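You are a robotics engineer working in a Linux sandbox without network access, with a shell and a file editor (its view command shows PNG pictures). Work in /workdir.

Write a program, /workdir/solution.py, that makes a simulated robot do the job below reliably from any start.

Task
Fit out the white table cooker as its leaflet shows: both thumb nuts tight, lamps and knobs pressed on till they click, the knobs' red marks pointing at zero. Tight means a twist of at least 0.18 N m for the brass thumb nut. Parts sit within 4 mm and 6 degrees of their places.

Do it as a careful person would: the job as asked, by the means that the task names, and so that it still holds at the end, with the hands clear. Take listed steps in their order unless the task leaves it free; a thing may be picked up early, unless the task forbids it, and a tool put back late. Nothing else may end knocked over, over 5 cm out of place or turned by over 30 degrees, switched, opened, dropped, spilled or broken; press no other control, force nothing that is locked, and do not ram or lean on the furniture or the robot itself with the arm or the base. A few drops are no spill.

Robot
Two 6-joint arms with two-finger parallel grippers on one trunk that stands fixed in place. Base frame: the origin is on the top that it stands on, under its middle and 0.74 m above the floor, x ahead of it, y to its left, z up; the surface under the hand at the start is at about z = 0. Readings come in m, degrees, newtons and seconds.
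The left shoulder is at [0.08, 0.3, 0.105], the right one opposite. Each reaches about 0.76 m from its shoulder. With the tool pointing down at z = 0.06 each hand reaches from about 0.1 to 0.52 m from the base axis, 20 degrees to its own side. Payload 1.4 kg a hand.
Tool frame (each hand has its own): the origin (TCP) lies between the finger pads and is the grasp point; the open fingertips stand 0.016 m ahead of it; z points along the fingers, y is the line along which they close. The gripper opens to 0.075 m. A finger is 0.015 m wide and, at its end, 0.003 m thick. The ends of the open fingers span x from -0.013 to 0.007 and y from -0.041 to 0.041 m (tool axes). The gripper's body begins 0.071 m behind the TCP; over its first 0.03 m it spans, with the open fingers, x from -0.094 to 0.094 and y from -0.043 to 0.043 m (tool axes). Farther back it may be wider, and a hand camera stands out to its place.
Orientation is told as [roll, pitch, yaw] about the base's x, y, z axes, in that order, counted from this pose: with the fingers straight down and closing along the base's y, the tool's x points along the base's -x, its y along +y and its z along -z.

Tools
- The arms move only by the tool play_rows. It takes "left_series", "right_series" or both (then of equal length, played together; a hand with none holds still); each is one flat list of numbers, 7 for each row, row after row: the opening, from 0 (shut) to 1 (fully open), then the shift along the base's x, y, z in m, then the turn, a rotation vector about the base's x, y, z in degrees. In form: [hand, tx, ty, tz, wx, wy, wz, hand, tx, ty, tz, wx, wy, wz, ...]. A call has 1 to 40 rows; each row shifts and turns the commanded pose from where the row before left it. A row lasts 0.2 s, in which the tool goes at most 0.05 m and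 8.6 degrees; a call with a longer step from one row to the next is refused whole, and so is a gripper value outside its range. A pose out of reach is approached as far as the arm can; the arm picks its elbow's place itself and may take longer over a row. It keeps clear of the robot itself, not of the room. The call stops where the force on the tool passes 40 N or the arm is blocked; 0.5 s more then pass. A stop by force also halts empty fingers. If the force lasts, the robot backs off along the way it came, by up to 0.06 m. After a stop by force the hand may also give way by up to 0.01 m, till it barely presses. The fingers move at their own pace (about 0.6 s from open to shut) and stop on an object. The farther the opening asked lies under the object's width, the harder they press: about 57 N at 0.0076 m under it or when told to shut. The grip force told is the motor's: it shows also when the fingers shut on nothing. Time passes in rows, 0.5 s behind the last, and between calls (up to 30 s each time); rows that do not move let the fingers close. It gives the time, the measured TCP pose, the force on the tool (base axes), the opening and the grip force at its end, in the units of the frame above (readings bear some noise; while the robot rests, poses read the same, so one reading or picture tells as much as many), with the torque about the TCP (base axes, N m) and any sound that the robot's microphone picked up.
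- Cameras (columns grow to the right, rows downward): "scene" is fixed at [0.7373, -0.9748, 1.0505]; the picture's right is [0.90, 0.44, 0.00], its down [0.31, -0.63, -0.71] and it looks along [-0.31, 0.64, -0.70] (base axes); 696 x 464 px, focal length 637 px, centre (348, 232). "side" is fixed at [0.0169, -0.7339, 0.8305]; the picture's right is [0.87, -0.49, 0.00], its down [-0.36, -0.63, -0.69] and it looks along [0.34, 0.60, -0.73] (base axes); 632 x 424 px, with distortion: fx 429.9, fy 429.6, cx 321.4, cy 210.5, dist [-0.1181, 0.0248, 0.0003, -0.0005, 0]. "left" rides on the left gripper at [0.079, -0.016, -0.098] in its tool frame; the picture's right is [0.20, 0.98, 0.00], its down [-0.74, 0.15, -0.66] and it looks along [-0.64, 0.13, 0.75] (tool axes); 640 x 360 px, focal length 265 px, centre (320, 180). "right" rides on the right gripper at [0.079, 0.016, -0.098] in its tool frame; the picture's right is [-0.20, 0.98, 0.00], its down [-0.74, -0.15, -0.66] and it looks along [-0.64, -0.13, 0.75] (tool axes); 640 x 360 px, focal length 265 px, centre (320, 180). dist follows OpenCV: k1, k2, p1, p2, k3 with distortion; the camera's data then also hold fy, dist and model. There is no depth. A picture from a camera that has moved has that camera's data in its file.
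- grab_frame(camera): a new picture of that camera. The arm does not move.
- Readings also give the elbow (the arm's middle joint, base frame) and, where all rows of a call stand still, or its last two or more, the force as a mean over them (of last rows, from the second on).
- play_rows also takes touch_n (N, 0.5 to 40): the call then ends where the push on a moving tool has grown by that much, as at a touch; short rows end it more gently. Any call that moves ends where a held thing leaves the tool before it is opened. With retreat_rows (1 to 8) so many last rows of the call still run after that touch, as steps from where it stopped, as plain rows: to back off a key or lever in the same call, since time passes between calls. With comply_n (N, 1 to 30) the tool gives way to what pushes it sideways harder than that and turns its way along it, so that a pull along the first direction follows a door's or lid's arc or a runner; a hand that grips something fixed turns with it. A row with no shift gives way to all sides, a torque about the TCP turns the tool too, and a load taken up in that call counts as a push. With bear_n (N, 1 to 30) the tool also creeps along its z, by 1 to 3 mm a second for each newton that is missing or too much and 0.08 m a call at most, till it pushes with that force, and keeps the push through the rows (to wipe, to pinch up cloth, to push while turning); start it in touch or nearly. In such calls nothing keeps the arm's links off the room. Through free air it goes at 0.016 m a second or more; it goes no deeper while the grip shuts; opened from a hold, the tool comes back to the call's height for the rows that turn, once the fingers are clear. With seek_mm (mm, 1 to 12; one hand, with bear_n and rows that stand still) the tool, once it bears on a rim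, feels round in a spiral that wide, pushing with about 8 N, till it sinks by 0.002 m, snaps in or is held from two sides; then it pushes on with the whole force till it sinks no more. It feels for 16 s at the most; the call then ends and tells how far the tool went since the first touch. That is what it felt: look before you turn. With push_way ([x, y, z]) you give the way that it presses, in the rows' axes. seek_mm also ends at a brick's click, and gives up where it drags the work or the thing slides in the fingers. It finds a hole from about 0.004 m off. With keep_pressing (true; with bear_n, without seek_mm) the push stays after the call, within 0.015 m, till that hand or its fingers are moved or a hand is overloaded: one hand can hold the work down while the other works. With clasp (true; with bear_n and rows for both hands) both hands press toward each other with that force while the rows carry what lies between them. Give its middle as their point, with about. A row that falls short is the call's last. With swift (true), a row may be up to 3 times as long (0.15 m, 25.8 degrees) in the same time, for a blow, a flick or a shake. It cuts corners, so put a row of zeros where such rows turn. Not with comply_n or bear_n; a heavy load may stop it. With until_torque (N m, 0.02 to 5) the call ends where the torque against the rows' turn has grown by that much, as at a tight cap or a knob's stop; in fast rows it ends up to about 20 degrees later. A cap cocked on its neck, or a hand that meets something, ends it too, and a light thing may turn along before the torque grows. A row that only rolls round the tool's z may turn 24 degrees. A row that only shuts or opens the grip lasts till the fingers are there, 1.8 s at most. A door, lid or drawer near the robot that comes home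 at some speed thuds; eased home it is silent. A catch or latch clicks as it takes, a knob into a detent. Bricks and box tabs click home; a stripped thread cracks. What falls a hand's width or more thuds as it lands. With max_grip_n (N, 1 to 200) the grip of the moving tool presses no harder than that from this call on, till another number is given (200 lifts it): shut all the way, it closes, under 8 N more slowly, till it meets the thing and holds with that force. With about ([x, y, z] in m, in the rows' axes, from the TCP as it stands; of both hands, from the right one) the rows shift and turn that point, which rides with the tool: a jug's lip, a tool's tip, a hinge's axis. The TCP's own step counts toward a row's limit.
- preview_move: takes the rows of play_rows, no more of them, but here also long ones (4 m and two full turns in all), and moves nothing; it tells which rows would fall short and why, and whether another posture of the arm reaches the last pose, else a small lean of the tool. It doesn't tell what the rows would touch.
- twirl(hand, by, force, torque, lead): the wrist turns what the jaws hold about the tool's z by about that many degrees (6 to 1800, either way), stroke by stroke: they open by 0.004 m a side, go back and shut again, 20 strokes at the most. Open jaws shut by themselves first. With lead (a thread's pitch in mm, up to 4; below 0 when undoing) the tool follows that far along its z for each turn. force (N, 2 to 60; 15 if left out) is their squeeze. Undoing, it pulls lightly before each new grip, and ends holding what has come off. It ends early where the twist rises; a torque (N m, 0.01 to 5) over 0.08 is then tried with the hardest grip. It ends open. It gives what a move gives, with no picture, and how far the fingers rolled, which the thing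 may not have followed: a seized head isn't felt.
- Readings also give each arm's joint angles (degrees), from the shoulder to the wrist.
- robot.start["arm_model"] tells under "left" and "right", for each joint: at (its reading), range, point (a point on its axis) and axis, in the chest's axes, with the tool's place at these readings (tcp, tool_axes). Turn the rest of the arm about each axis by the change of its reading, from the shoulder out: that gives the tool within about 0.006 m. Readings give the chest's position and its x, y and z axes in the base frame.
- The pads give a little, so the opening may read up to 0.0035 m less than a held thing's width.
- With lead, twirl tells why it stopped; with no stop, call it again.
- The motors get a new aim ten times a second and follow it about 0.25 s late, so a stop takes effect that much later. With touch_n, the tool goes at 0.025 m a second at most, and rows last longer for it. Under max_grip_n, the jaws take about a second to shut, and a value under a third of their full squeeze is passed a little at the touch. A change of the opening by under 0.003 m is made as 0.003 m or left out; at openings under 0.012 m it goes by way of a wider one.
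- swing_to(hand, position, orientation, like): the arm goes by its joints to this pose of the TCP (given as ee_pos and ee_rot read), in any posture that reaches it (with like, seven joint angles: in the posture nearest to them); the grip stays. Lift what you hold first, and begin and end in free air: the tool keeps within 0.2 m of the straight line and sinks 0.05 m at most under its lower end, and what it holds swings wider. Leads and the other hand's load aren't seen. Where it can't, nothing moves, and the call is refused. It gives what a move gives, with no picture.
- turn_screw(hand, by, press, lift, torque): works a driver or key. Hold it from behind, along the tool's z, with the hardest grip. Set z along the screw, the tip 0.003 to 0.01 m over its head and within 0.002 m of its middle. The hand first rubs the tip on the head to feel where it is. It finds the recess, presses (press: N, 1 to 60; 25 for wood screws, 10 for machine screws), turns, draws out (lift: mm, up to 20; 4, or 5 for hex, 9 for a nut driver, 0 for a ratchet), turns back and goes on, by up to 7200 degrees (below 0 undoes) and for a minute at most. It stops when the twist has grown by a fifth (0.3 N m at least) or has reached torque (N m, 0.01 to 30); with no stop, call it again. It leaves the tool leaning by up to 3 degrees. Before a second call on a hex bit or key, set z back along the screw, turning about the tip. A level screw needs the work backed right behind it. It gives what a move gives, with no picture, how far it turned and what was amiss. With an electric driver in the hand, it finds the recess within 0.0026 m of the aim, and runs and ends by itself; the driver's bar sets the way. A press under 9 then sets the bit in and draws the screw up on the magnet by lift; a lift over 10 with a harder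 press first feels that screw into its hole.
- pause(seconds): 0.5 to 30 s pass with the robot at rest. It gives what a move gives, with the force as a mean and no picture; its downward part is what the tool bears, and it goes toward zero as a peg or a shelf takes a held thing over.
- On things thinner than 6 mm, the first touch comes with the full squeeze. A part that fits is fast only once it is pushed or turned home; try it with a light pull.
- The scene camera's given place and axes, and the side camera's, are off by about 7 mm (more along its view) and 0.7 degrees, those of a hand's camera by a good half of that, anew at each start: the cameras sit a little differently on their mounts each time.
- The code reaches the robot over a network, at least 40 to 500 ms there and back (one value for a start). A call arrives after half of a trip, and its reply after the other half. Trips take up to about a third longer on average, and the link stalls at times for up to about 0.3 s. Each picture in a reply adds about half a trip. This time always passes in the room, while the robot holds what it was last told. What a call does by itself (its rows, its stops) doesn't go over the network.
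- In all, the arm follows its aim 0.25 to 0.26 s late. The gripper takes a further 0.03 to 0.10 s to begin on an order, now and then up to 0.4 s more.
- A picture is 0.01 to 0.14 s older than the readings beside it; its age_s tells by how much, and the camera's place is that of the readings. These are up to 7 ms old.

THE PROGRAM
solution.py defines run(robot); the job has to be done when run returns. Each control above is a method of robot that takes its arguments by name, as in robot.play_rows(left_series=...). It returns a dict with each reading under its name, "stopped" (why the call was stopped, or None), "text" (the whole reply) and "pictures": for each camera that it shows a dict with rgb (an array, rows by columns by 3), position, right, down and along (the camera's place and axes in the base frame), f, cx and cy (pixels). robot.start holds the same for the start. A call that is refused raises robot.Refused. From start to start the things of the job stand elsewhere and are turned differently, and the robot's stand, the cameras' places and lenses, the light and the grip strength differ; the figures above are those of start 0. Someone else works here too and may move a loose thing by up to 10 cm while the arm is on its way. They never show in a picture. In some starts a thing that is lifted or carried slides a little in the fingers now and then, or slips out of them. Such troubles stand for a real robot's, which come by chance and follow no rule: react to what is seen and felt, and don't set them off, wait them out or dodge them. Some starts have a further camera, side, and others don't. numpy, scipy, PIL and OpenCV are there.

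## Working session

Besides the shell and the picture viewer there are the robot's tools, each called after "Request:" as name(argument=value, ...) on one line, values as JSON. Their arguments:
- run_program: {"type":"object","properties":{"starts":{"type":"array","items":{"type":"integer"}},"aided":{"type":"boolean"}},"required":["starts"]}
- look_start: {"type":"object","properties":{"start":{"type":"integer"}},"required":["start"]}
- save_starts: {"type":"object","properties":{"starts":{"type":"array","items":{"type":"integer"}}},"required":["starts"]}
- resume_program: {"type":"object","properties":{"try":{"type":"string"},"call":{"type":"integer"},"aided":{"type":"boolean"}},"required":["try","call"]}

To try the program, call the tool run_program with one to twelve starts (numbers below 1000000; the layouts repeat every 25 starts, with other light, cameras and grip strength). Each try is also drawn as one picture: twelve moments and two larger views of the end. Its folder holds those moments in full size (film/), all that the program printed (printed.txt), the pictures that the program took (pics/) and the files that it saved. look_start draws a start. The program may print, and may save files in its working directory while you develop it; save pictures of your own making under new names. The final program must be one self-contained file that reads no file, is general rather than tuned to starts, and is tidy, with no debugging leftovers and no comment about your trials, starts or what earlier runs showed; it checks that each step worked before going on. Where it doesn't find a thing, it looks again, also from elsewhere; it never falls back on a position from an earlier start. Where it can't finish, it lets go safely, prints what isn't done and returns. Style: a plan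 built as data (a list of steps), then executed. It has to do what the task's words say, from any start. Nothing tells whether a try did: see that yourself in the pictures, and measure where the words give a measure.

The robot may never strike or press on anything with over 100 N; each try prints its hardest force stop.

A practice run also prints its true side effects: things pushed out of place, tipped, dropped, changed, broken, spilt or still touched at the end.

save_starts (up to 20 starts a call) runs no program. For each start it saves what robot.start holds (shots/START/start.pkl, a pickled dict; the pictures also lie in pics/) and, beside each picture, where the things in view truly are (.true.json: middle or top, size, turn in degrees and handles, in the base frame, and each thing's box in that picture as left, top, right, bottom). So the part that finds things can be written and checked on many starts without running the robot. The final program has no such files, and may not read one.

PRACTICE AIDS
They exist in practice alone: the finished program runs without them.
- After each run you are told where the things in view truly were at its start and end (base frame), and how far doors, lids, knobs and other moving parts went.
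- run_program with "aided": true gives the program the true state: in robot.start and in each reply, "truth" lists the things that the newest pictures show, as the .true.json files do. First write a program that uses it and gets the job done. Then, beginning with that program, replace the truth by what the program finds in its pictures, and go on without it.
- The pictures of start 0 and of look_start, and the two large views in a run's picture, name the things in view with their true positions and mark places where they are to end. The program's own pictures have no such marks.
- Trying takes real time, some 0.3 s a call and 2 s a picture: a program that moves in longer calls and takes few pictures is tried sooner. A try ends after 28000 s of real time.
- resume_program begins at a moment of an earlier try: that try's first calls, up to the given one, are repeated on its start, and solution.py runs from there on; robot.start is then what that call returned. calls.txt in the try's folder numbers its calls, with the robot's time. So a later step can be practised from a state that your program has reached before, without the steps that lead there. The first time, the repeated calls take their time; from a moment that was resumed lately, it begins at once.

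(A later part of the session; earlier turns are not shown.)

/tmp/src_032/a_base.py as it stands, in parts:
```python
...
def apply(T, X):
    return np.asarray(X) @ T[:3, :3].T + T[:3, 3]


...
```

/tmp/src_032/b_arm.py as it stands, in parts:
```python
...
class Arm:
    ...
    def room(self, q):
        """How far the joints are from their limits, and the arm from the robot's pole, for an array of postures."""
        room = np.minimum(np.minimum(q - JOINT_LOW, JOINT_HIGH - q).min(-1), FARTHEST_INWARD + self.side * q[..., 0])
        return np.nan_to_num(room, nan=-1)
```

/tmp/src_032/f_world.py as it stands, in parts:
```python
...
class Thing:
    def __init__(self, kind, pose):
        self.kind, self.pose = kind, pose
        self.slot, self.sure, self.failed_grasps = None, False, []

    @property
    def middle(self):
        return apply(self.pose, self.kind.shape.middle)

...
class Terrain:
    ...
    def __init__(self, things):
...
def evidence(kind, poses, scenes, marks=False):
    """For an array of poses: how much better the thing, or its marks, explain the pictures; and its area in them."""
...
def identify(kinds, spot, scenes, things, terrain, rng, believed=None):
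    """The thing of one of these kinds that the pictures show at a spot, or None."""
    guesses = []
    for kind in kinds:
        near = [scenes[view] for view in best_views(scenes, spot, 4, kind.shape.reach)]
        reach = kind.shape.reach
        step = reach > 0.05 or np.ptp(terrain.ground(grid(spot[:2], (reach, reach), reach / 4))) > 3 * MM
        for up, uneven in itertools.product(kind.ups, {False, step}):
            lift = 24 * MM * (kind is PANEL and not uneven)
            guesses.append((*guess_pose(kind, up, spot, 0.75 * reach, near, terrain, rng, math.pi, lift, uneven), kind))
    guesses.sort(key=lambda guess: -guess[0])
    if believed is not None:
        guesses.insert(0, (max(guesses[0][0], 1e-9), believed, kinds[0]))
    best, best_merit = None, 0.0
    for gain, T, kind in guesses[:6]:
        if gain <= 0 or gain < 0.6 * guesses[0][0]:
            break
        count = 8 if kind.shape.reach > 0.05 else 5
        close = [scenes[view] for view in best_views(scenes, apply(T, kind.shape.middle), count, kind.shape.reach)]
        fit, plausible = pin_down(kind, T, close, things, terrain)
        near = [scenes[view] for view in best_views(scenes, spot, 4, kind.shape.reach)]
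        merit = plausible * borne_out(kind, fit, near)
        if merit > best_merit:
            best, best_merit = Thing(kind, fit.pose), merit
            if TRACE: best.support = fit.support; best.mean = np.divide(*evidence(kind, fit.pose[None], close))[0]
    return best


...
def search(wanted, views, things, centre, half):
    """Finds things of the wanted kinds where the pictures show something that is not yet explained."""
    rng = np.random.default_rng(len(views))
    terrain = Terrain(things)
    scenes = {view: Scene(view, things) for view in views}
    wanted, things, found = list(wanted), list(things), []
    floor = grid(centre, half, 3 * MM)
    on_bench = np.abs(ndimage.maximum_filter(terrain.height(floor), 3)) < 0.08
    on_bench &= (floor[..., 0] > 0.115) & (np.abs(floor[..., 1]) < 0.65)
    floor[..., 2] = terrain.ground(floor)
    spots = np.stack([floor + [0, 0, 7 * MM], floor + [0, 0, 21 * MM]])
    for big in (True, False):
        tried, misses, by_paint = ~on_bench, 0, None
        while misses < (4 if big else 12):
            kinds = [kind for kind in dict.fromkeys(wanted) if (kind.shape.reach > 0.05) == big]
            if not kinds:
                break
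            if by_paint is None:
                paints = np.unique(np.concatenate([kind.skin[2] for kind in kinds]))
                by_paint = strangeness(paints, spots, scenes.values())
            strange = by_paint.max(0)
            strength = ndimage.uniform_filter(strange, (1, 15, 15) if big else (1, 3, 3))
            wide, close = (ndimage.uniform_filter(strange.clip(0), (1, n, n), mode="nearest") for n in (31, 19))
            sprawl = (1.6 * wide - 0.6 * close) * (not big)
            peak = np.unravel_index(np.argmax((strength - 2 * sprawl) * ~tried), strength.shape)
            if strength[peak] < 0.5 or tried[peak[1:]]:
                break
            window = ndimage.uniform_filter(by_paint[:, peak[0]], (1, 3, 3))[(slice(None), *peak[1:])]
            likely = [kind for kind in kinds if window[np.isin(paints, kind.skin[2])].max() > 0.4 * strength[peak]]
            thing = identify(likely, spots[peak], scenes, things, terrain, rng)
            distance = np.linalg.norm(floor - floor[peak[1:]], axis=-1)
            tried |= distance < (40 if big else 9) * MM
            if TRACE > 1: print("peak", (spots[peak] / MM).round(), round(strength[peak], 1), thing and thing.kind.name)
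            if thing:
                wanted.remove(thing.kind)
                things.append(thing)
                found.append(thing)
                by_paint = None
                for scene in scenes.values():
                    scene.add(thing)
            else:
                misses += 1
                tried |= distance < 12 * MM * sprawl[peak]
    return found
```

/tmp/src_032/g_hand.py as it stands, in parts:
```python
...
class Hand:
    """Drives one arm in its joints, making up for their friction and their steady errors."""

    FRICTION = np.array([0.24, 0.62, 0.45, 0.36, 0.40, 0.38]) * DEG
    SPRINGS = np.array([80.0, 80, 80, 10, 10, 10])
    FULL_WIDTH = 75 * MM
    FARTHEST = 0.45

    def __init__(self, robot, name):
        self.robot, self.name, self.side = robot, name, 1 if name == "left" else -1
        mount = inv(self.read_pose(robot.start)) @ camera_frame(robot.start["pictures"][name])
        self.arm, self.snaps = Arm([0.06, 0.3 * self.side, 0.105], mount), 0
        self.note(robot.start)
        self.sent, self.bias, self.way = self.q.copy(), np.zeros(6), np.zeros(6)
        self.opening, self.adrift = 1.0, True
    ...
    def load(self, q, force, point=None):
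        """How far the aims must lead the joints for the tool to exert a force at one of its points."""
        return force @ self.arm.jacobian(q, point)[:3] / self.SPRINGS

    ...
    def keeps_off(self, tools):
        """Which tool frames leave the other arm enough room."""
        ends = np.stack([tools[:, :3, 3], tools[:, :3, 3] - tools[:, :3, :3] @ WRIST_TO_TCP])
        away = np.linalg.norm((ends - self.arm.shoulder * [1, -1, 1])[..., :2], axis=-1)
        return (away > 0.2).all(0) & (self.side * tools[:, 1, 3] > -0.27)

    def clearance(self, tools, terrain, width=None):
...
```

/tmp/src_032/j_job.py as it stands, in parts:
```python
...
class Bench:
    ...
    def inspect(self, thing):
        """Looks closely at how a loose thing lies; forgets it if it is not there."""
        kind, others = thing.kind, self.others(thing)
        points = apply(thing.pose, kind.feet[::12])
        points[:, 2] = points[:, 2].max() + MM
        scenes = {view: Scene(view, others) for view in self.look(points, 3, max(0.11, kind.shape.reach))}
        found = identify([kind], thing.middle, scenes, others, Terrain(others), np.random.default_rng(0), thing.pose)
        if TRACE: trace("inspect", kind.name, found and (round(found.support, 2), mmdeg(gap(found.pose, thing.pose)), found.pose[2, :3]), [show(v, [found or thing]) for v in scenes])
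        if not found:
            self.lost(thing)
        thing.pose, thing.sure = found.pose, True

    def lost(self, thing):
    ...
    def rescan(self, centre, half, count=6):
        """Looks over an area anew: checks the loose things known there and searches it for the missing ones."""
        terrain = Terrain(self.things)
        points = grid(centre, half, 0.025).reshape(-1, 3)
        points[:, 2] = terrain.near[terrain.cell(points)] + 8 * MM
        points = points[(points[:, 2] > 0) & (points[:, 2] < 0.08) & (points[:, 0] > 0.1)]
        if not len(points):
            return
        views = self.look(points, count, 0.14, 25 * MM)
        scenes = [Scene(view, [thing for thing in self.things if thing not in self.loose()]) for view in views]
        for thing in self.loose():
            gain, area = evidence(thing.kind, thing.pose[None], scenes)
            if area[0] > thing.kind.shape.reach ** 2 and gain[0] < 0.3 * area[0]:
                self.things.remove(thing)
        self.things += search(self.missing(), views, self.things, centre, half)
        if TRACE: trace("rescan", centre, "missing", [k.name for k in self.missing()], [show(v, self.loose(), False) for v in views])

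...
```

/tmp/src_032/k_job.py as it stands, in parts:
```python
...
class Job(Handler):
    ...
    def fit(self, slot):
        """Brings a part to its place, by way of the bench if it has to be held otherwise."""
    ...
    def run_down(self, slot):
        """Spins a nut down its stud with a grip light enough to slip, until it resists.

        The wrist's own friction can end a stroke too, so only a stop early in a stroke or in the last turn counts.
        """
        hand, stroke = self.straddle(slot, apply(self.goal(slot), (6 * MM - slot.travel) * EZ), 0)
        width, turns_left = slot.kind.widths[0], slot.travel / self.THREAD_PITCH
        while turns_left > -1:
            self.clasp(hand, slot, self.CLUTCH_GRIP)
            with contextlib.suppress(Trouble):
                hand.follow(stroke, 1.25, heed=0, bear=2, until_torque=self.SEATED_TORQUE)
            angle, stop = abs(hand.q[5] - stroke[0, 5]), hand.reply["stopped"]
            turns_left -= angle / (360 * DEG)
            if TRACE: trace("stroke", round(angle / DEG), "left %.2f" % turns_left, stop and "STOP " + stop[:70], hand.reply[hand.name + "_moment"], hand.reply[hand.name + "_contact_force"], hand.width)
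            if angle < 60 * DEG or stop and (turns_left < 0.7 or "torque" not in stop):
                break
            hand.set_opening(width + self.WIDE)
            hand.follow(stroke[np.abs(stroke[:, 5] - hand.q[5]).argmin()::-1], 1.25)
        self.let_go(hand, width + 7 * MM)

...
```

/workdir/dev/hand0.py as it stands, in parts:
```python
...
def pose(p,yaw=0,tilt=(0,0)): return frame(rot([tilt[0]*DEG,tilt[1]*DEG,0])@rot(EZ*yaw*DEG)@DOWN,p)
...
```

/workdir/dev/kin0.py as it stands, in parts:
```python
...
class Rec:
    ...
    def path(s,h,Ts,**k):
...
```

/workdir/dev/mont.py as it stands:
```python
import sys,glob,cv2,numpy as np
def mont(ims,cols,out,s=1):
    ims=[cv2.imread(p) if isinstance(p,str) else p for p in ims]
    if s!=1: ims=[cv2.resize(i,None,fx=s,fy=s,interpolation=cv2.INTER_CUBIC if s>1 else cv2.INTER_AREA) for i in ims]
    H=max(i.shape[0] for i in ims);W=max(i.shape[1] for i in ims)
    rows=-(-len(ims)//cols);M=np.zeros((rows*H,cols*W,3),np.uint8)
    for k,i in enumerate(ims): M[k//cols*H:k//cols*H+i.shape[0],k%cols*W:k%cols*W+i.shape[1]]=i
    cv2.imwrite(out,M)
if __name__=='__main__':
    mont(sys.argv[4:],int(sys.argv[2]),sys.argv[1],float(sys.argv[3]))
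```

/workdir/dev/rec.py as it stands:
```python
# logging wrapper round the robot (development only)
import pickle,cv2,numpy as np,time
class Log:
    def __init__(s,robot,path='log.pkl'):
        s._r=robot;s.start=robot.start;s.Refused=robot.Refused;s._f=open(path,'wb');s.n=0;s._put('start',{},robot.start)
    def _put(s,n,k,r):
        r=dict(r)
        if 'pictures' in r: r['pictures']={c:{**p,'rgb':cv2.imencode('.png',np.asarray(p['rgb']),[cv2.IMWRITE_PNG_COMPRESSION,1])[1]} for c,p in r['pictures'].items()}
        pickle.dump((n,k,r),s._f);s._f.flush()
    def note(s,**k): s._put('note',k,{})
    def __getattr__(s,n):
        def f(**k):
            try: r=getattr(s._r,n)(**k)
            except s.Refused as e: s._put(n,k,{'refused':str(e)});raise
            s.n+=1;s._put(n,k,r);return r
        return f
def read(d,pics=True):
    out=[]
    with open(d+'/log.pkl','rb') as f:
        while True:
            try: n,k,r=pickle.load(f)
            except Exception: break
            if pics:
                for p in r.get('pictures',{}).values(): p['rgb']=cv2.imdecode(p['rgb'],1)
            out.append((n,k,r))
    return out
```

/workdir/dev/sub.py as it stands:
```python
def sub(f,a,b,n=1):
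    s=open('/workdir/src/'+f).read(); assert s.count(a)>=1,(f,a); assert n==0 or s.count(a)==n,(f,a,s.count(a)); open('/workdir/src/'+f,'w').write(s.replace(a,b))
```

```bash
cd /workdir; cat src/i_plan.py; cat dev/r4.py dev/r25.py dev/r26.py; cp -r src /tmp/src_032
```

```text
# ------------------------------------------------------------------------------------------------
# The plan, and choosing how to hold a thing
# ------------------------------------------------------------------------------------------------

class Slot:
    """A part's place in the pan's frame, in millimetres.

    engage is how far above that place the part meets what guides it, and play how far off it may be there.
    slack is how far above its place it may be let go; travel how much farther it is then screwed or pressed down.
    host is the slot whose part has the hole or the shaft that this one goes on.
    """

    def __init__(self, name, kind, at, engage, play, slack=0, travel=0, host=None):
        self.name, self.kind, self.host, self.place = name, kind, host, shift(*np.array(at) * MM)
        self.engage, self.play, self.slack, self.travel = engage * MM, play * MM, slack * MM, travel * MM


def both_sides(name, kind, at, z, hosts=(None, None), **numbers):
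    return [Slot(f"{word} {name}", kind, (at[0], side * at[1], z), host=host, **numbers)
            for word, side, host in zip(("right", "left"), (-1, 1), hosts)]


SPRING_SLOTS = [Slot(f"spring {k + 1}", SPRING, (*at, 8), 10.5, 1.5, slack=4) for k, at in enumerate(PEGS_AT)]
BLOCK_SLOTS = [Slot("capacitor", CAPACITOR, (*CAPACITOR_AT, 8), 6, 1.1, slack=2),
               Slot("terminal block", TERMINAL, (*TERMINAL_AT, 8), 6, 1.1, slack=2)]
REGULATOR_SLOTS = both_sides("regulator", REGULATOR, REGULATOR_AT, 8, engage=6, play=1.1, slack=2)
ELEMENT_SLOTS = both_sides("element", ELEMENT, ELEMENT_AT, 28, engage=11, play=2)
PANEL_SLOT = Slot("control panel", PANEL, (STUD_AT[0], 0, 36.2), 17, 1)
NUT_SLOTS = both_sides("thumb nut", NUT, STUD_AT, 44.5, engage=8.5, play=1, travel=5.3)
LAMP_SLOTS = [Slot(f"{paint} lamp", LAMPS[paint], (STUD_AT[0], y, 24), 15.2, 1.8, slack=6, travel=1.8, host=PANEL_SLOT)
              for paint, y in (("orange", -LAMP_AT), ("red", LAMP_AT))]
KNOB_SLOTS = both_sides("knob", KNOB, REGULATOR_AT, 44.8, REGULATOR_SLOTS, engage=9.7, play=1, travel=1.3)
INNER_SLOTS = SPRING_SLOTS + BLOCK_SLOTS + REGULATOR_SLOTS

# Each step names a method of Job and the slots that it works on, in the order of the leaflet.
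PLAN = [
    *(("fit", slot) for slot in INNER_SLOTS),
    ("review", *INNER_SLOTS),
    *(("fit", slot) for slot in ELEMENT_SLOTS),
    ("review", *BLOCK_SLOTS, *REGULATOR_SLOTS, *ELEMENT_SLOTS),
    ("fit", PANEL_SLOT),
    *((action, slot) for slot in NUT_SLOTS for action in ("fit", "run_down", "tighten")),
    *((action, slot) for slot in LAMP_SLOTS for action in ("fit", "press")),
    *((action, slot) for slot in KNOB_SLOTS for action in ("fit", "press", "point")),
    ("review", *BLOCK_SLOTS, *ELEMENT_SLOTS, *LAMP_SLOTS, *KNOB_SLOTS),
]

PARTS = [slot.kind for action, slot, *_ in PLAN if action == "fit"]

HOVER = 30 * MM
GAPS = (4.5 * MM, 2.2 * MM)
STEEPEST = 52 * DEG


def tilt_of(tools):
    return np.arccos(-tools[..., 2, 2].clip(-1, 1))


def backed(tool, distance):
    """The tool frame drawn back as nearly straight up as the plane of its pads allows."""
    return shift(*distance * unit(EZ - tool[:3, 1] * tool[2, 1])) @ tool


def fingers_down(tip, tilts):
    """Tool frames with the fingertips at a point: for each tilt, two clockwise turns in small steps."""
    return np.array([[shift(*tip) @ turn(EZ, -angle * DEG) @ turn(EY, tilt * DEG) @ frame(DOWN) @ shift(z=-FINGERTIP)
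                      for angle in range(0, 720, 5)] for tilt in tilts])


def longest_run(flags):
    """The indices of the longest unbroken row of true flags."""
    labels = ndimage.label(flags)[0]
    return np.flatnonzero(labels == np.bincount(labels, flags).argmax()) if flags.any() else []


def next_offset(misses, play):
    """Where a part is likeliest to go in, counted from where its place is seen, given where it did not."""
    offsets = grid((0, 0), (6 * MM, 6 * MM), 0.25 * MM)
    belief = (1 + np.sum((offsets / max(MM, 0.7 * play)) ** 2, -1) / 3) ** -2.5
    for age, miss in enumerate(misses[::-1]):
        belief *= 1 - 0.8 * 0.98 ** age * np.exp(-np.sum(((offsets - miss)[..., :2] / play) ** 2, -1) ** 2)
    return offsets.reshape(-1, 3)[ndimage.gaussian_filter(belief, 3 * play / MM, mode="constant").argmax()]


def rate(hand, tools, widths, terrain, gap=GAPS[1], hover=HOVER):
    """How well a hand can come down to each tool frame and work its fingers there: 1.5 at best, -9 if not at all."""
    shape, quality = tools.shape[:-2], np.full(tools.shape[:-2], -9.0).ravel()
    tools, widths = tools.reshape(-1, 4, 4), np.broadcast_to(widths, shape).ravel()
    usable = np.flatnonzero((tilt_of(tools) < STEEPEST) & (np.abs(tools[:, 2, 1]) < 0.45) & hand.keeps_off(tools))
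    for k in np.array_split(usable, len(usable) // 2000 + 1):
        room = np.minimum(*(hand.arm.room(hand.arm.posture(shift(z=z) @ tools[k])) for z in (0, hover)))
        k, room = k[room > 0.5 * DEG], room[room > 0.5 * DEG]
        tips = np.minimum(*(headroom(TIP_POINTS, tools[k], widths[k] + g, terrain, terrain.near) for g in (0, 2 * gap)))
        k, room, tips = (column[tips > -2 * MM] for column in (k, room, tips))
        grazing = 0.25 * (2.5 - tips / MM).clip(0) + 0.4 * (-tips / MM).clip(0)
        body, cramped = (headroom(points, tools[k], widths[k] + 2 * gap, terrain, terrain.wide)
                         for points in (BODY_POINTS, TIP_POINTS[::3]))
        quality[k] = np.where(body > 0, 1.5 - 0.45 * (tilt_of(tools[k]) / (45 * DEG)) ** 2
                              - 0.6 * (1 - room / (10 * DEG)).clip(0) - grazing
                              - 0.1 * (5 - body / MM).clip(0) - 0.05 * (-cramped / MM).clip(0, 6), -9)
    return quality.reshape(shape)


class Planner:
    """Weighs the ways of bringing one thing to its place: at once, or by putting it down and taking it anew."""

    GOOD = 0.35
    rng = np.random.default_rng(0)

    def __init__(self, hands, slot, goal, terrain):
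        self.hands, self.slot, self.kind, self.terrain = hands, slot, slot.kind, terrain
        self.endings = list(itertools.product(sorted({0, slot.slack}), slot.kind.same))
        self.goals = np.array([shift(z=early) @ goal @ same for early, same in self.endings])
        self.firm = -0.04 * (self.kind.depths.max() - self.kind.depths) / MM
        self.at_goal = {hand: self.rate_goals(hand, self.kind.grasps, self.kind.widths).max(0) + self.firm
                        for hand in hands}
        self.enough = min(0.2, max(quality.max() for quality in self.at_goal.values()) - 0.5)

    def rate_goals(self, hand, grasps, widths):
        """Quality for each of the goal frames and each grasp."""
        tools = self.goals[:, None] @ grasps
        quality = rate(hand, tools, widths, self.terrain, hover=self.slot.engage + 20 * MM)
        quality -= 0.9 * (tilt_of(tools) / (45 * DEG)) ** 2 * (self.slot.travel > 0 and self.kind.stands)
        return quality - np.array([[0.2 * (early > 0)] for early, _ in self.endings])

    def free_spots(self):
        """The roomiest places on the bench, the boards, the pan's floor and the panel."""
        top = self.terrain.top
        level = (self.terrain.near - cv2.erode(top, np.ones((3, 3), np.uint8)) < 0.3 * MM) & (top > -MM)
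        room = cv2.distanceTransform((level & ((top < 10 * MM) | (np.abs(top - 39.2 * MM) < MM))).astype(np.uint8),
                                     cv2.DIST_L2, 3) * MM
        spots = grid((0.28, self.goals[0, 1, 3] * 0.1), (0.17, 0.44), 4 * MM).reshape(-1, 3)
        spots[:, 2] = self.terrain.height(spots)
        room, chosen = room[self.terrain.cell(spots)].clip(0, self.kind.shape.reach + 0.04), []
        while room.max() > self.kind.shape.reach * 0.9 + 3 * MM and len(chosen) < 24:
            chosen.append(np.r_[spots[room.argmax()], room.max()])
            room[np.linalg.norm(spots - chosen[-1][:3], axis=1) < 0.06] = 0
        return np.array(chosen).reshape(-1, 4)

    def ways_to_rest(self, grasps, merit):
        """The best ways of letting go over the origin: grasp index, frame at rest, frame at the release."""
        kind, ways = self.kind, []
        rolls = np.array(turns_about(EZ, 24)) if kind.is_round else np.eye(4)[None]
        for up in kind.rests:
            rests = kind.resting(up) @ (kind.same if kind.spins else kind.same[:, None] @ rolls).reshape(-1, 4, 4)
            if abs(up[2]) > 0.99:
                rests = rests[np.unique(np.round(rests[:, 2, 2]), return_index=True)[1]]
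            tools = rests[:, None] @ grasps
            tilt = np.where(np.abs(tools[..., 2, 1]) < 0.15, tilt_of(tools), math.pi)
            score = merit - 0.45 * ((tilt - 15 * DEG).clip(0) / (45 * DEG)) ** 2 + self.rng.uniform(0, 0.1, tilt.shape)
            for i, k in zip(*np.unravel_index(np.argsort(-score, None)[:24], score.shape)):
                corners, middle = apply(rests[i], kind.shape.corners), apply(rests[i], kind.shape.middle)
                ahead = unit(tools[i, k, :3, 2] * [1, 1, 0] + 1e-9)
                tipping = math.atan2((corners[corners[:, 2] < MM] @ ahead).max(), middle[2])
                lean = np.clip(tilt[i, k] - 28 * DEG, 0, min(0.6 * tipping if kind.stands else math.pi, 30 * DEG))
                leaning = shift(*middle) @ turn(np.cross(ahead, -EZ), lean) @ shift(*-middle) @ rests[i]
                if tilt[i, k] - lean < STEEPEST:
                    ways.append((k, rests[i], shift(z=-apply(leaning, kind.shape.corners)[:, 2].min()) @ leaning))
        return ways

    def prospects(self, poses):
        """How near a thing at rest in each of these poses is to its place."""
        kind = self.kind
        frames = (poses[:, None] @ kind.same[::3 if kind.spins else 1])[:, :, None]
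        rights = np.arccos(-kind.grasps[:, 2, 2].clip(-1, 1)) < 58 * DEG * kind.stands
        value = np.zeros(len(poses))
        for hand in self.hands:
            for bonus, merit in ((1.5, self.at_goal[hand]), (0.2, np.where(rights, 1 + self.firm, -9))):
                tilts = tilt_of(frames @ kind.grasps[merit > self.GOOD]) if (merit > self.GOOD).any() else None
                if tilts is None:
                    continue
                usable = np.flatnonzero(merit > self.GOOD)
                score = merit[usable] - 0.45 * (tilts.min(1) / (45 * DEG)) ** 2 + self.rng.uniform(0, 0.3, len(usable))
                picked = usable[np.argsort(-score, 1)[:, :16]]
                quality = rate(hand, frames @ kind.grasps[picked][:, None], kind.widths[picked][:, None], self.terrain)
                quality = np.minimum(quality.max(1), merit[picked]).max(1)
                value = np.maximum(value, np.where(quality > self.GOOD, quality + bonus, 0))
        return value

    def stopover(self, hand, grasps, widths, merit):
        """The best way to put the thing down: quality, prospect, grasp index, frames at rest and at the release."""
        ways, spots = self.ways_to_rest(grasps, merit), self.free_spots()
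        if not ways or not len(spots):
            return -9, 0, 0, None, None
        index, rests, releases = map(np.array, zip(*ways))
        places = np.array([[shift(*spot[:3]) @ turn(EZ, a * DEG) for a in range(0, 360, 20)] for spot in spots])
        quality = rate(hand, places[:, :, None] @ (releases @ grasps[index]), widths[index], self.terrain, GAPS[0])
        quality = np.minimum(quality - 0.3 * (1 - spots[:, 3, None, None] / spots[0, 3]), merit[index])
        ups, least = np.round(rests[:, 2, 2]), np.clip(quality.max() - 0.3, -1.5, 0)
        picks = []
        for spot, up in itertools.product(range(len(spots)), np.unique(ups)):
            own = np.where(ups == up, quality[spot], -9)
            picks += [(spot, yaw, own[yaw].argmax()) for yaw in np.flatnonzero(own.max(1) > least)]
        if not picks:
            return -9, 0, 0, None, None
        spot, yaw, way = np.array(picks).T
        poses = places[spot, yaw] @ rests[way]
        prospect = self.prospects(poses)
        carried = np.linalg.norm(poses[:, :2, 3] - (self.goals[0, :2, 3] + hand.tool[:2, 3]) / 2, axis=1)
        upright = (poses[:, None] @ self.kind.same)[..., 2, 2].max(1)
        k = np.argmax(quality[spot, yaw, way] + prospect + 0.8 * upright - 0.5 * carried)
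        return (quality[spot[k], yaw[k], way[k]], prospect[k], index[way[k]], poses[k],
                places[spot[k], yaw[k]] @ releases[way[k]])

    def pick(self, pose, shunned, stopovers):
        """The best way to take the thing: score, hand, the tool's frame in the thing's, its width, the finger gap."""
        kind, choices, ratings = self.kind, [], {}
        tools = (pose @ kind.same)[:, None] @ kind.grasps
        for hand in self.hands:
            quality = np.array([rate(hand, tools, kind.widths, self.terrain, gap) - 0.2 * k
                                for k, gap in enumerate(GAPS)])
            for tool in shunned:
                quality -= 0.3 * (np.einsum("skij,ij->sk", tools[..., :3, :3], tool[:3, :3]) > 2.85)
            ratings[hand], best = quality, quality.max((0, 1)) + self.firm
            both = np.minimum(best, self.at_goal[hand])
            k = np.argmax(both + 0.3 * (best + self.at_goal[hand]))
            choices.append((both[k] + 0.25 * stopovers, hand, k))
        if max(choice[0] for choice in choices) < 0.75:
            for hand in self.hands:
                best = ratings[hand].max((0, 1)) + self.firm
                usable = np.flatnonzero(best > -1)
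                if len(usable):
                    quality, prospect, k, *_ = self.stopover(hand, kind.grasps[usable], kind.widths[usable],
                                                             best[usable])
                    afterwards = prospect - 1.5 if prospect > 1.5 else 0.25 * prospect - 0.1
                    choices.append((min(quality, afterwards, 1.1) - 0.3, hand, usable[k]))
        score, hand, k = max(choices, key=lambda choice: choice[0])
        gap, same = np.unravel_index(ratings[hand][:, :, k].argmax(), ratings[hand].shape[:2])
        if TRACE: trace("plan", kind.name, ["%.2f %s" % (c[0], c[1].name) for c in choices], "tilt", round(tilt_of(tools[same, k]) / DEG))
        return score, hand, kind.same[same] @ kind.grasps[k], kind.widths[k], GAPS[gap]
# re-run the survey's search and compare with what the run had found
from lib import *
import lib
for d in sys.argv[1:]:
    d=glob.glob('runs/'+d)[0]
    fixed,views,_=pickle.load(open(d+'/survey.pkl','rb'));job,_=pickle.load(open(d+'/ck_00.pkl','rb'));t=time.time()
    th=[Thing(KINDS[n],p) for n,p in fixed];F=search(PARTS,views,th,th[0].pose[:2,3]-(.03,0),(.23,.56))
    old=job.loose();want=list(PARTS)
    for f in F: want.remove(f.kind)
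    near=lambda a,L:[b for b in L if b.kind is a.kind and norm(a.middle-b.middle)<.004]
    print(d[-3:],'%.0fs'%(time.time()-t),'missing',[k.name for k in want],'new',[(f.kind.name,(f.middle/MM).round()) for f in F if not near(f,old)],'gone',[(f.kind.name,(f.middle/MM).round()) for f in old if not near(f,F)],flush=True)
# search in recorded rescan views: run ck first last cx cy [hx hy]
from lib import *
import lib,rec
lib.TRACE=2
d='runs/'+sys.argv[1];job,_=pickle.load(open(d+'/ck_%02d.pkl'%int(sys.argv[2]),'rb'))
L=[e for e in rec.read(d,False) if 'refused' not in e[2]];views=[]
for m in range(int(sys.argv[3]),int(sys.argv[4])+1):
    if L[m][0]!='grab_frame': continue
    h=[x for x in job.hands if x.name==L[m][1]['camera']][0];h.note(L[m-1][2]);p=L[m][2]['pictures'][h.name];p['rgb']=cv2.imdecode(p['rgb'],1);views.append(View(h.arm,p,h.way,h.width))
c=np.array(list(map(float,sys.argv[5:7])))
t0=time.time();F=search(job.missing(),views,job.things,c,(.13,.17));print([(f.kind.name,f.middle,f.pose[2,:3],yaw_of(f.pose)/DEG,f.support) for f in F],time.time()-t0)
ims=[draw(v,F+job.loose()) for v in views];ims+=[ims[0]*0]*(-len(ims)%2);cv2.imwrite('v/a.png',np.vstack([np.hstack(ims[k:k+2]) for k in range(0,len(ims),2)]))
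# re-run the survey's search verbosely
from lib import *
import lib
lib.TRACE=2
d=glob.glob('runs/'+sys.argv[1])[0]
fixed,views,_=pickle.load(open(d+'/survey.pkl','rb'))
th=[Thing(KINDS[n],p) for n,p in fixed];F=search(PARTS,views,th,th[0].pose[:2,3]-(.03,0),(.23,.56))
if len(sys.argv)>2:
    X=np.array(list(map(float,sys.argv[2:5])));near=[min(F,key=lambda f:norm(f.middle-X))]
    vs=best_views(views,X,6);ims=[crop(v,near,X,.025,250) for v in vs]
    im2=[]
    for v in vs:
        class W: pass
        s=Scene(v,th);w=W();w.__dict__=dict(v.__dict__);w.image=np.repeat(s.rough[...,None]*200.,3,2);w.project=v.project;w.eye=v.eye;im2.append(crop(w,near,X,.025,250))
    cv2.imwrite('v/a.png',np.vstack([np.hstack(ims),np.hstack(im2)]))
```

```bash
cd /workdir; cat > /tmp/e1.py <<'EOF'
import sys; sys.path.insert(0,'dev')
from sub import sub
sub('f_world.py','''    def __init__(self, kind, pose):
        self.kind, self.pose = kind, pose
        self.slot, self.sure, self.failed_grasps = None, False, []
''','''    def __init__(self, kind, pose, doubtful=False):
        self.kind, self.pose, self.doubtful = kind, pose, doubtful
        self.slot, self.sure, self.failed_grasps = None, False, []
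''')
sub('f_world.py','''            best, best_merit = Thing(kind, fit.pose), merit
''','''            best, best_merit = Thing(kind, fit.pose, fit.support < 0.55 and kind is not SPRING), merit
''')
sub('f_world.py','''    """Finds things of the wanted kinds where the pictures show something that is not yet explained."""
''','''    """Finds things of the wanted kinds where the pictures show something that is not yet explained.

    Large things come first, then small ones whose outlines fit well, and last the doubtful ones.
    """
''')
sub('f_world.py','''    for big in (True, False):
        tried, misses, by_paint = ~on_bench, 0, None
''','''    put_off = np.zeros_like(on_bench)
    for big, choosy in ((True, False), (False, True), (False, False)):
        tried, misses, by_paint = ~(on_bench if big or choosy else put_off), 0, None
''')
sub('f_world.py','''            if thing:
                wanted.remove(thing.kind)
''','''            if thing and thing.doubtful and choosy:
                put_off |= on_bench & (distance < 20 * MM)
            elif thing:
                wanted.remove(thing.kind)
''')
sub('f_world.py','''            if not kinds:
                break
            if by_paint is None:''','''            if not kinds or tried.all():
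                break
            if by_paint is None:''')
sub('j_job.py','''        thing.pose, thing.sure = found.pose, True
''','''        thing.pose, thing.sure, thing.doubtful = found.pose, True, found.doubtful
''')
sub('j_job.py','''            gain, area = evidence(thing.kind, thing.pose[None], scenes)
            if area[0] > thing.kind.shape.reach ** 2 and gain[0] < 0.3 * area[0]:
                self.things.remove(thing)
''','''            gain, area = evidence(thing.kind, thing.pose[None], scenes)
            shown = np.all(np.abs(thing.middle[:2] - centre) < half) and area[0] > thing.kind.shape.reach ** 2
            if shown and (gain[0] < 0.3 * area[0] or thing.doubtful):
                self.things.remove(thing)
''')
sub('k_job.py','turns_left < 0.7','turns_left < 1')
EOF
python3 /tmp/e1.py; export OMP_NUM_THREADS=1; python3 dev/r26.py 032_start166 2>&1 | tail -70
```

```text
peak [412. 244.  29.] 3.5 capacitor
   try energy regulator [466. 428.  34.] [-0.    0.01  1.  ] gain 28345 mean 3.65 support 0.85 count 1543
   try energy regulator [466. 428.  34.] [-0.    0.01  1.  ] gain 28346 mean 3.65 support 0.85 count 1545
peak [454. 430.  29.] 3.3 energy regulator
   try knob [384. 359.  17.] [-0. -0.  1.] gain 16046 mean 4.09 support 0.74 count 518
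   try knob [384. 359.  17.] [-0. -0.  1.] gain 16137 mean 4.11 support 0.74 count 518
   try knob [384. 358.  24.] [ 0.92 -0.4  -0.  ] gain 13649 mean 4.49 support 0.27 count 428
   try terminal block [388. 363.  17.] [-0. -0. -1.] gain 9469 mean 2.24 support 0.23 count 514
   try terminal block [387. 353.  17.] [ 0.  0. -1.] gain 9501 mean 2.39 support 0.22 count 482
   try terminal block [388. 362.  17.] [ 0. -0. -1.] gain 6575 mean 1.51 support 0.24 count 629
peak [391. 370.  15.] 3.4 knob
   try support spring [ 449. -404.   17.] [ 0. -0.  1.] gain 3018 mean 2.88 support 0.72 count 151
   try support spring [ 452. -407.   15.] [1. 0. 0.] gain 2866 mean 2.36 support 0.38 count 228
   try orange lamp [ 449. -403.   21.] [ 0.  0. -1.] gain 1975 mean 1.83 support 0.40 count 332
   try red lamp [ 449. -403.   21.] [ 0.  0. -1.] gain 1948 mean 1.84 support 0.41 count 323
peak [ 451. -405.   15.] 3.1 support spring
   try support spring [ 403. -304.   18.] [ 0. -0.  1.] gain 3049 mean 3.19 support 0.81 count 165
   try orange lamp [ 402. -304.   21.] [ 0.  0. -1.] gain 2199 mean 2.26 support 0.25 count 256
   try red lamp [ 403. -305.   21.] [ 0.  0. -1.] gain 2258 mean 2.40 support 0.27 count 279
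   try support spring [ 405. -301.   15.] [ 1.   -0.01 -0.  ] gain 1492 mean 1.28 support 0.42 count 137
peak [ 400. -306.   15.] 3.2 support spring
   try support spring [ 397. -416.   17.] [-0. -0.  1.] gain 3054 mean 3.53 support 0.79 count 119
   try support spring [ 398. -415.   17.] [1.   0.01 0.07] gain 2641 mean 2.73 support 0.47 count 124
peak [ 397. -417.   29.] 3.2 support spring
   try thumb nut [361. 249.  19.] [-0.28 -0.14 -0.95] gain 10711 mean 4.44 support 0.54 count 460
   try thumb nut [360. 249.  15.] [0. 0. 1.] gain 10503 mean 4.57 support 0.80 count 350
   try thumb nut [360. 248.  15.] [ 0. -0.  1.] gain 10453 mean 4.56 support 0.80 count 346
   try thumb nut [360. 248.  15.] [0. 0. 1.] gain 10532 mean 4.58 support 0.79 count 354
   try thumb nut [361. 249.  17.] [0.49 0.31 0.81] gain 10433 mean 4.56 support 0.54 count 377
   try thumb nut [361. 249.  17.] [0.57 0.12 0.81] gain 10308 mean 4.71 support 0.51 count 384
peak [364. 244.  15.] 3.2 thumb nut
   try terminal block [409. 313.  18.] [ 0. -0.  1.] gain 18832 mean 4.22 support 0.79 count 739
   try terminal block [409. 313.  18.] [ 0. -0.  1.] gain 18834 mean 4.22 support 0.79 count 737
   try terminal block [409. 313.  18.] [-0.  0.  1.] gain 18777 mean 4.16 support 0.79 count 739
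peak [415. 307.  29.] 3.2 terminal block
   try thumb nut [362. 303.  17.] [0.58 0.07 0.81] gain 11060 mean 4.83 support 0.57 count 403
   try thumb nut [361. 304.  15.] [-0.  0.  1.] gain 11062 mean 4.66 support 0.77 count 393
   try thumb nut [361. 304.  19.] [-0.05 -0.02 -1.  ] gain 10978 mean 4.56 support 0.66 count 484
   try thumb nut [362. 305.  21.] [ 1.   -0.01 -0.  ] gain 8763 mean 4.73 support 0.37 count 384
peak [367. 307.  15.] 3.3 thumb nut
   try energy regulator [473. 352.  32.] [0. 0. 1.] gain 18114 mean 2.54 support 0.79 count 1372
   try energy regulator [473. 352.  32.] [0. 0. 1.] gain 18110 mean 2.54 support 0.79 count 1372
peak [463. 361.  29.] 3.0 energy regulator
   try red lamp [ 359. -224.   14.] [ 0. -0. -1.] gain 3319 mean 3.00 support 0.80 count 247
   try orange lamp [ 359. -224.   14.] [ 0.  0. -1.] gain 2649 mean 2.37 support 0.78 count 239
peak [ 358. -222.   21.] 2.8 red lamp
   try support spring [ 478. -273.   10.] [-0. -0.  1.] gain 2511 mean 3.19 support 0.73 count 101
   try support spring [ 478. -273.    9.] [ 0.91  0.06 -0.41] gain 2528 mean 3.08 support 0.69 count 62
   try support spring [ 478. -273.   10.] [-0.  0.  1.] gain 2203 mean 2.74 support 0.75 count 101
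   try support spring [ 475. -270.   12.] [1.   0.02 0.02] gain 2183 mean 2.68 support 0.57 count 96
peak [ 478. -276.    7.] 2.7 support spring
   try support spring [ 351. -448.   10.] [-0.  0.  1.] gain 3498 mean 3.95 support 0.86 count 84
   try support spring [ 351. -448.   10.] [-0.  0.  1.] gain 3372 mean 3.80 support 0.86 count 84
   try support spring [ 354. -448.    7.] [ 0.95 -0.33 -0.  ] gain 1725 mean 1.85 support 0.49 count 102
peak [ 349. -447.   21.] 2.7 support spring
   try orange lamp [ 409. -243.   22.] [-0. -0.  1.] gain 2785 mean 2.41 support 0.76 count 503
   try orange lamp [ 409. -243.   22.] [-0.  0.  1.] gain 2744 mean 2.37 support 0.76 count 482
   try orange lamp [ 409. -243.   22.] [0. 0. 1.] gain 2698 mean 2.32 support 0.77 count 465
peak [ 409. -246.   29.] 2.5 orange lamp
   try support spring [ 412. -567.    7.] [1. 0. 0.] gain 339 mean 0.56 support 0.01 count 41
peak [ 400. -558.   21.] 1.4 None
   try support spring [164. 353.  18.] [-0.  0.  1.] gain 334 mean 3.55 support 0.65 count 9
   try support spring [157. 345.  15.] [1. 0. 0.] gain 345 mean 3.81 support 0.00 count 0
peak [159. 352.  29.] 1.2 None
   try support spring [177. 334.  18.] [-0.  0.  1.] gain -520 mean -0.56 support 0.59 count 17
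peak [184. 337.  29.] 1.0 None
peak [ 421. -558.    7.] 0.9 None
   try support spring [ 351. -346.   18.] [-0. -0.  1.] gain 2491 mean 2.30 support 0.76 count 166
   try support spring [ 352. -349.   15.] [ 1.  0. -0.] gain 793 mean 0.63 support 0.35 count 207
peak [ 358. -345.   15.] 0.7 support spring
```

```bash
cd /workdir; cat > /tmp/e2.py <<'EOF'
import sys; sys.path.insert(0,'dev')
from sub import sub
sub('g_hand.py','''        """Which tool frames leave the other arm enough room."""
''','''        """Which tool frames leave the other arm enough room, and keep the gripper's body ahead of the trunk."""
''')
sub('g_hand.py','''        return (away > 0.2).all(0) & (self.side * tools[:, 1, 3] > -0.27)
''','''        corners = self.BODY_CORNERS @ np.swapaxes(tools[:, :3, :3], 1, 2) + tools[:, None, :3, 3]
        ahead = (corners[..., 0] > 0.06) | (np.abs(corners[..., 1]) > 0.5)
        return (away > 0.2).all(0) & ahead.all(1) & (self.side * tools[:, 1, 3] > -0.27)
''')
sub('g_hand.py','''    FULL_WIDTH = 75 * MM
''','''    BODY_CORNERS = np.array([[-94, -44, -69], [-94, 44, -69]]) * MM
    FULL_WIDTH = 75 * MM
''')
EOF
python3 /tmp/e2.py; export OMP_NUM_THREADS=1; cat dev/r28.py | head -30; (python3 dev/r4.py 032_start166 032_start160 032_start161 032_start162 032_start163 > /tmp/a.txt 2>&1 &  python3 dev/r4.py 032_start164 032_start165 032_start167 032_start168 032_start159 > /tmp/b.txt 2>&1; wait); cat /tmp/a.txt /tmp/b.txt
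```

```text
from lib import *
bad,ok=pickle.load(open('/tmp/reach.pkl','rb'))
def feats(e):
    s=1 if e[2]=='left' else -1;arm=Arm([.06,.3*s,.105],np.eye(4));T=e[3];q=arm.solve(T);_,P,_=arm.chain(q)
    X=apply(T,BODY_POINTS[:,:3]);a,b=P[1],P[2]
    t=((X-a)@(b-a)/((b-a)@(b-a))).clip(0,1);up=np.linalg.norm(X-a-t[:,None]*(b-a),axis=1).min()
    low=X[X[:,2]<.16];base=np.linalg.norm(low[:,:2]-arm.shoulder[:2],axis=1).min() if len(low) else 1
    return up,base,norm((P[4]-arm.shoulder)[:2]),q/DEG
for e in bad:
    if 'body' in e[4]: f=feats(e);print('BAD',e[0],e[1],np.array(f[:3]),f[3].round())
near=[e for e in ok if e[5][3]>120];F=[feats(e) for e in near];print(len(near))
for j in (0,1):
    seen=set()
    for k in np.argsort([f[j] for f in F]):
        key=(near[k][0],near[k][1]//12)
        if key in seen: continue
        seen.add(key);print(j,near[k][0],near[k][1],np.array(F[k][:3]),F[k][3].round(),near[k][3][:3,3])
        if len(seen)>11: break
166 47s missing [] new [('orange lamp', array([ 409., -243.,   22.])), ('support spring', array([ 351., -346.,   18.]))] gone [('orange lamp', array([ 351., -345.,   21.]))]
160 46s missing [] new [] gone []
161 51s missing [] new [] gone []
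162 41s missing [] new [] gone []
163 40s missing [] new [] gone []
164 53s missing [] new [] gone []
165 43s missing [] new [] gone []
167 51s missing [] new [] gone []
168 42s missing [] new [] gone []
159 53s missing [] new [] gone []
```

```bash
cd /workdir; cat dev/r27.py; cat > dev/r29.py <<'EOF'
from lib import *
bad,ok=pickle.load(open('/tmp/reach.pkl','rb'))
def cx(e):
    c=apply(e[3],Hand.BODY_CORNERS);c=c[np.abs(c[:,1])<.5];return c[:,0].min() if len(c) else 1
for e in bad:
    if 'body' in e[4]: print('BAD',e[0],e[1],round(cx(e),3),e[3][:3,3])
x=np.array([cx(e) for e in ok]);print(len(x),[(t,(x<t).sum()) for t in (0,.02,.04,.06,.08,.1)])
seen=set()
for k in np.argsort(x)[:200]:
    e=ok[k];key=(e[0],e[1]//15)
    if key in seen or x[k]>.06: continue
    seen.add(key);print(e[0],e[1],round(x[k],3),e[3][:3,3])
EOF
export OMP_NUM_THREADS=1; python3 dev/r29.py
```

```text
from lib import *
import rec,re
S=collections.defaultdict(list);bad=[];ok=[]
for d in sorted(glob.glob('runs/02[4-9]_*')+glob.glob('runs/03[02]_*')):
    try:
        job,_=pickle.load(open(d+'/ck_00.pkl','rb'))
        for t in job.loose(): S[t.kind.name].append(round(t.support,2))
    except Exception as e: pass
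    try: L=rec.read(d,False)
    except Exception: continue
    for i,(n,k,r) in enumerate(L):
        if n!='play_rows' or 'text' not in r: continue
        h='left' if 'left_series' in k else 'right'
        T=frame(Rotation.from_euler('xyz',r[h+'_ee_rot'],degrees=True).as_matrix()@DOWN,r[h+'_ee_pos'])
        m=re.search(r'as far as the arm can: (.*)',r['text'])
        if m: bad.append((d[5:],i,h,T,m.group(1),r[h+'_joint angles']))
        else: ok.append((d[5:],i,h,T,'',r[h+'_joint angles']))
for k,v in S.items(): print(k,len(v),sorted(float(x) for x in v)[:14])
pickle.dump((bad,ok),open('/tmp/reach.pkl','wb'))
C=collections.Counter(re.sub(r'[\d.]+ m|row \d+|and [\d.]+ deg','',b[4])[:70] for b in bad);print(C.most_common(12),len(ok))
for b in bad:
    if 'joint' not in b[4]: print(b[0],b[1],b[2],b[3][:3,3],b[5],b[4][:120])
BAD 032_start165 142 0.028 [ 0.151 -0.409  0.078]
BAD 032_start165 145 0.027 [ 0.15  -0.409  0.077]
BAD 032_start165 148 0.027 [ 0.15  -0.41   0.077]
BAD 032_start165 149 0.027 [ 0.15  -0.41   0.076]
BAD 032_start165 181 0.014 [ 0.109 -0.422  0.055]
29577 [(0, np.int64(0)), (0.02, np.int64(7)), (0.04, np.int64(21)), (0.06, np.int64(56)), (0.08, np.int64(140)), (0.1, np.int64(384))]
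032_start165 182 0.012 [ 0.107 -0.421  0.118]
032_start165 179 0.014 [ 0.109 -0.423  0.055]
030_start131 144 0.019 [ 0.141 -0.425  0.037]
028_start131 1268 0.02 [0.125 0.443 0.093]
028_start131 846 0.02 [0.125 0.442 0.092]
028_start131 748 0.02 [0.126 0.444 0.094]
028_start131 1372 0.021 [0.126 0.441 0.093]
028_start131 1164 0.021 [0.126 0.443 0.093]
028_start131 956 0.021 [0.126 0.442 0.093]
028_start131 1060 0.022 [0.127 0.443 0.093]
028_start131 644 0.022 [0.128 0.443 0.094]
032_start165 150 0.027 [ 0.15  -0.41   0.076]
032_start165 146 0.027 [ 0.15  -0.409  0.077]
030_start5 629 0.041 [ 0.141 -0.108  0.126]
030_start5 653 0.041 [ 0.141 -0.108  0.126]
030_start5 593 0.041 [ 0.142 -0.109  0.128]
030_start5 605 0.041 [ 0.142 -0.108  0.127]
030_start5 641 0.042 [ 0.142 -0.109  0.127]
030_start131 154 0.042 [ 0.147 -0.422  0.06 ]
032_start166 941 0.051 [0.164 0.459 0.092]
032_start166 733 0.052 [0.166 0.46  0.091]
032_start166 443 0.052 [0.166 0.459 0.092]
032_start166 837 0.053 [0.166 0.459 0.091]
032_start166 229 0.053 [0.166 0.458 0.091]
032_start166 623 0.053 [0.166 0.461 0.091]
032_start166 1248 0.053 [0.167 0.459 0.093]
032_start166 1045 0.053 [0.167 0.461 0.091]
032_start166 1149 0.053 [0.167 0.462 0.092]
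032_start166 333 0.053 [0.167 0.459 0.091]
032_start166 1358 0.055 [0.169 0.457 0.091]
025_start121 531 0.058 [ 0.139 -0.059  0.101]
025_start121 567 0.059 [ 0.141 -0.06   0.096]
025_start121 593 0.059 [ 0.14  -0.057  0.101]
025_start121 545 0.06 [ 0.14  -0.058  0.1  ]
```

```bash
cd /workdir; export OMP_NUM_THREADS=1; python3 dev/build.py dev/solution_033.py; python3 -m py_compile dev/solution_033.py; cp -r src /tmp/src_033; cat dev/stub.py | head -60; cmp dev/stub.py solution.py; df -h /workdir | tail -1
```

```text
unused local bare_table _view
unused function run
unused function review
unused function press
unused function run_down
unused function tighten
unused name _
dev/solution_033.py 2524 lines
import sys
sys.path.insert(0,'/workdir/dev')
from drive import run
/dev/vda        252G   20G   62G  25% /
```

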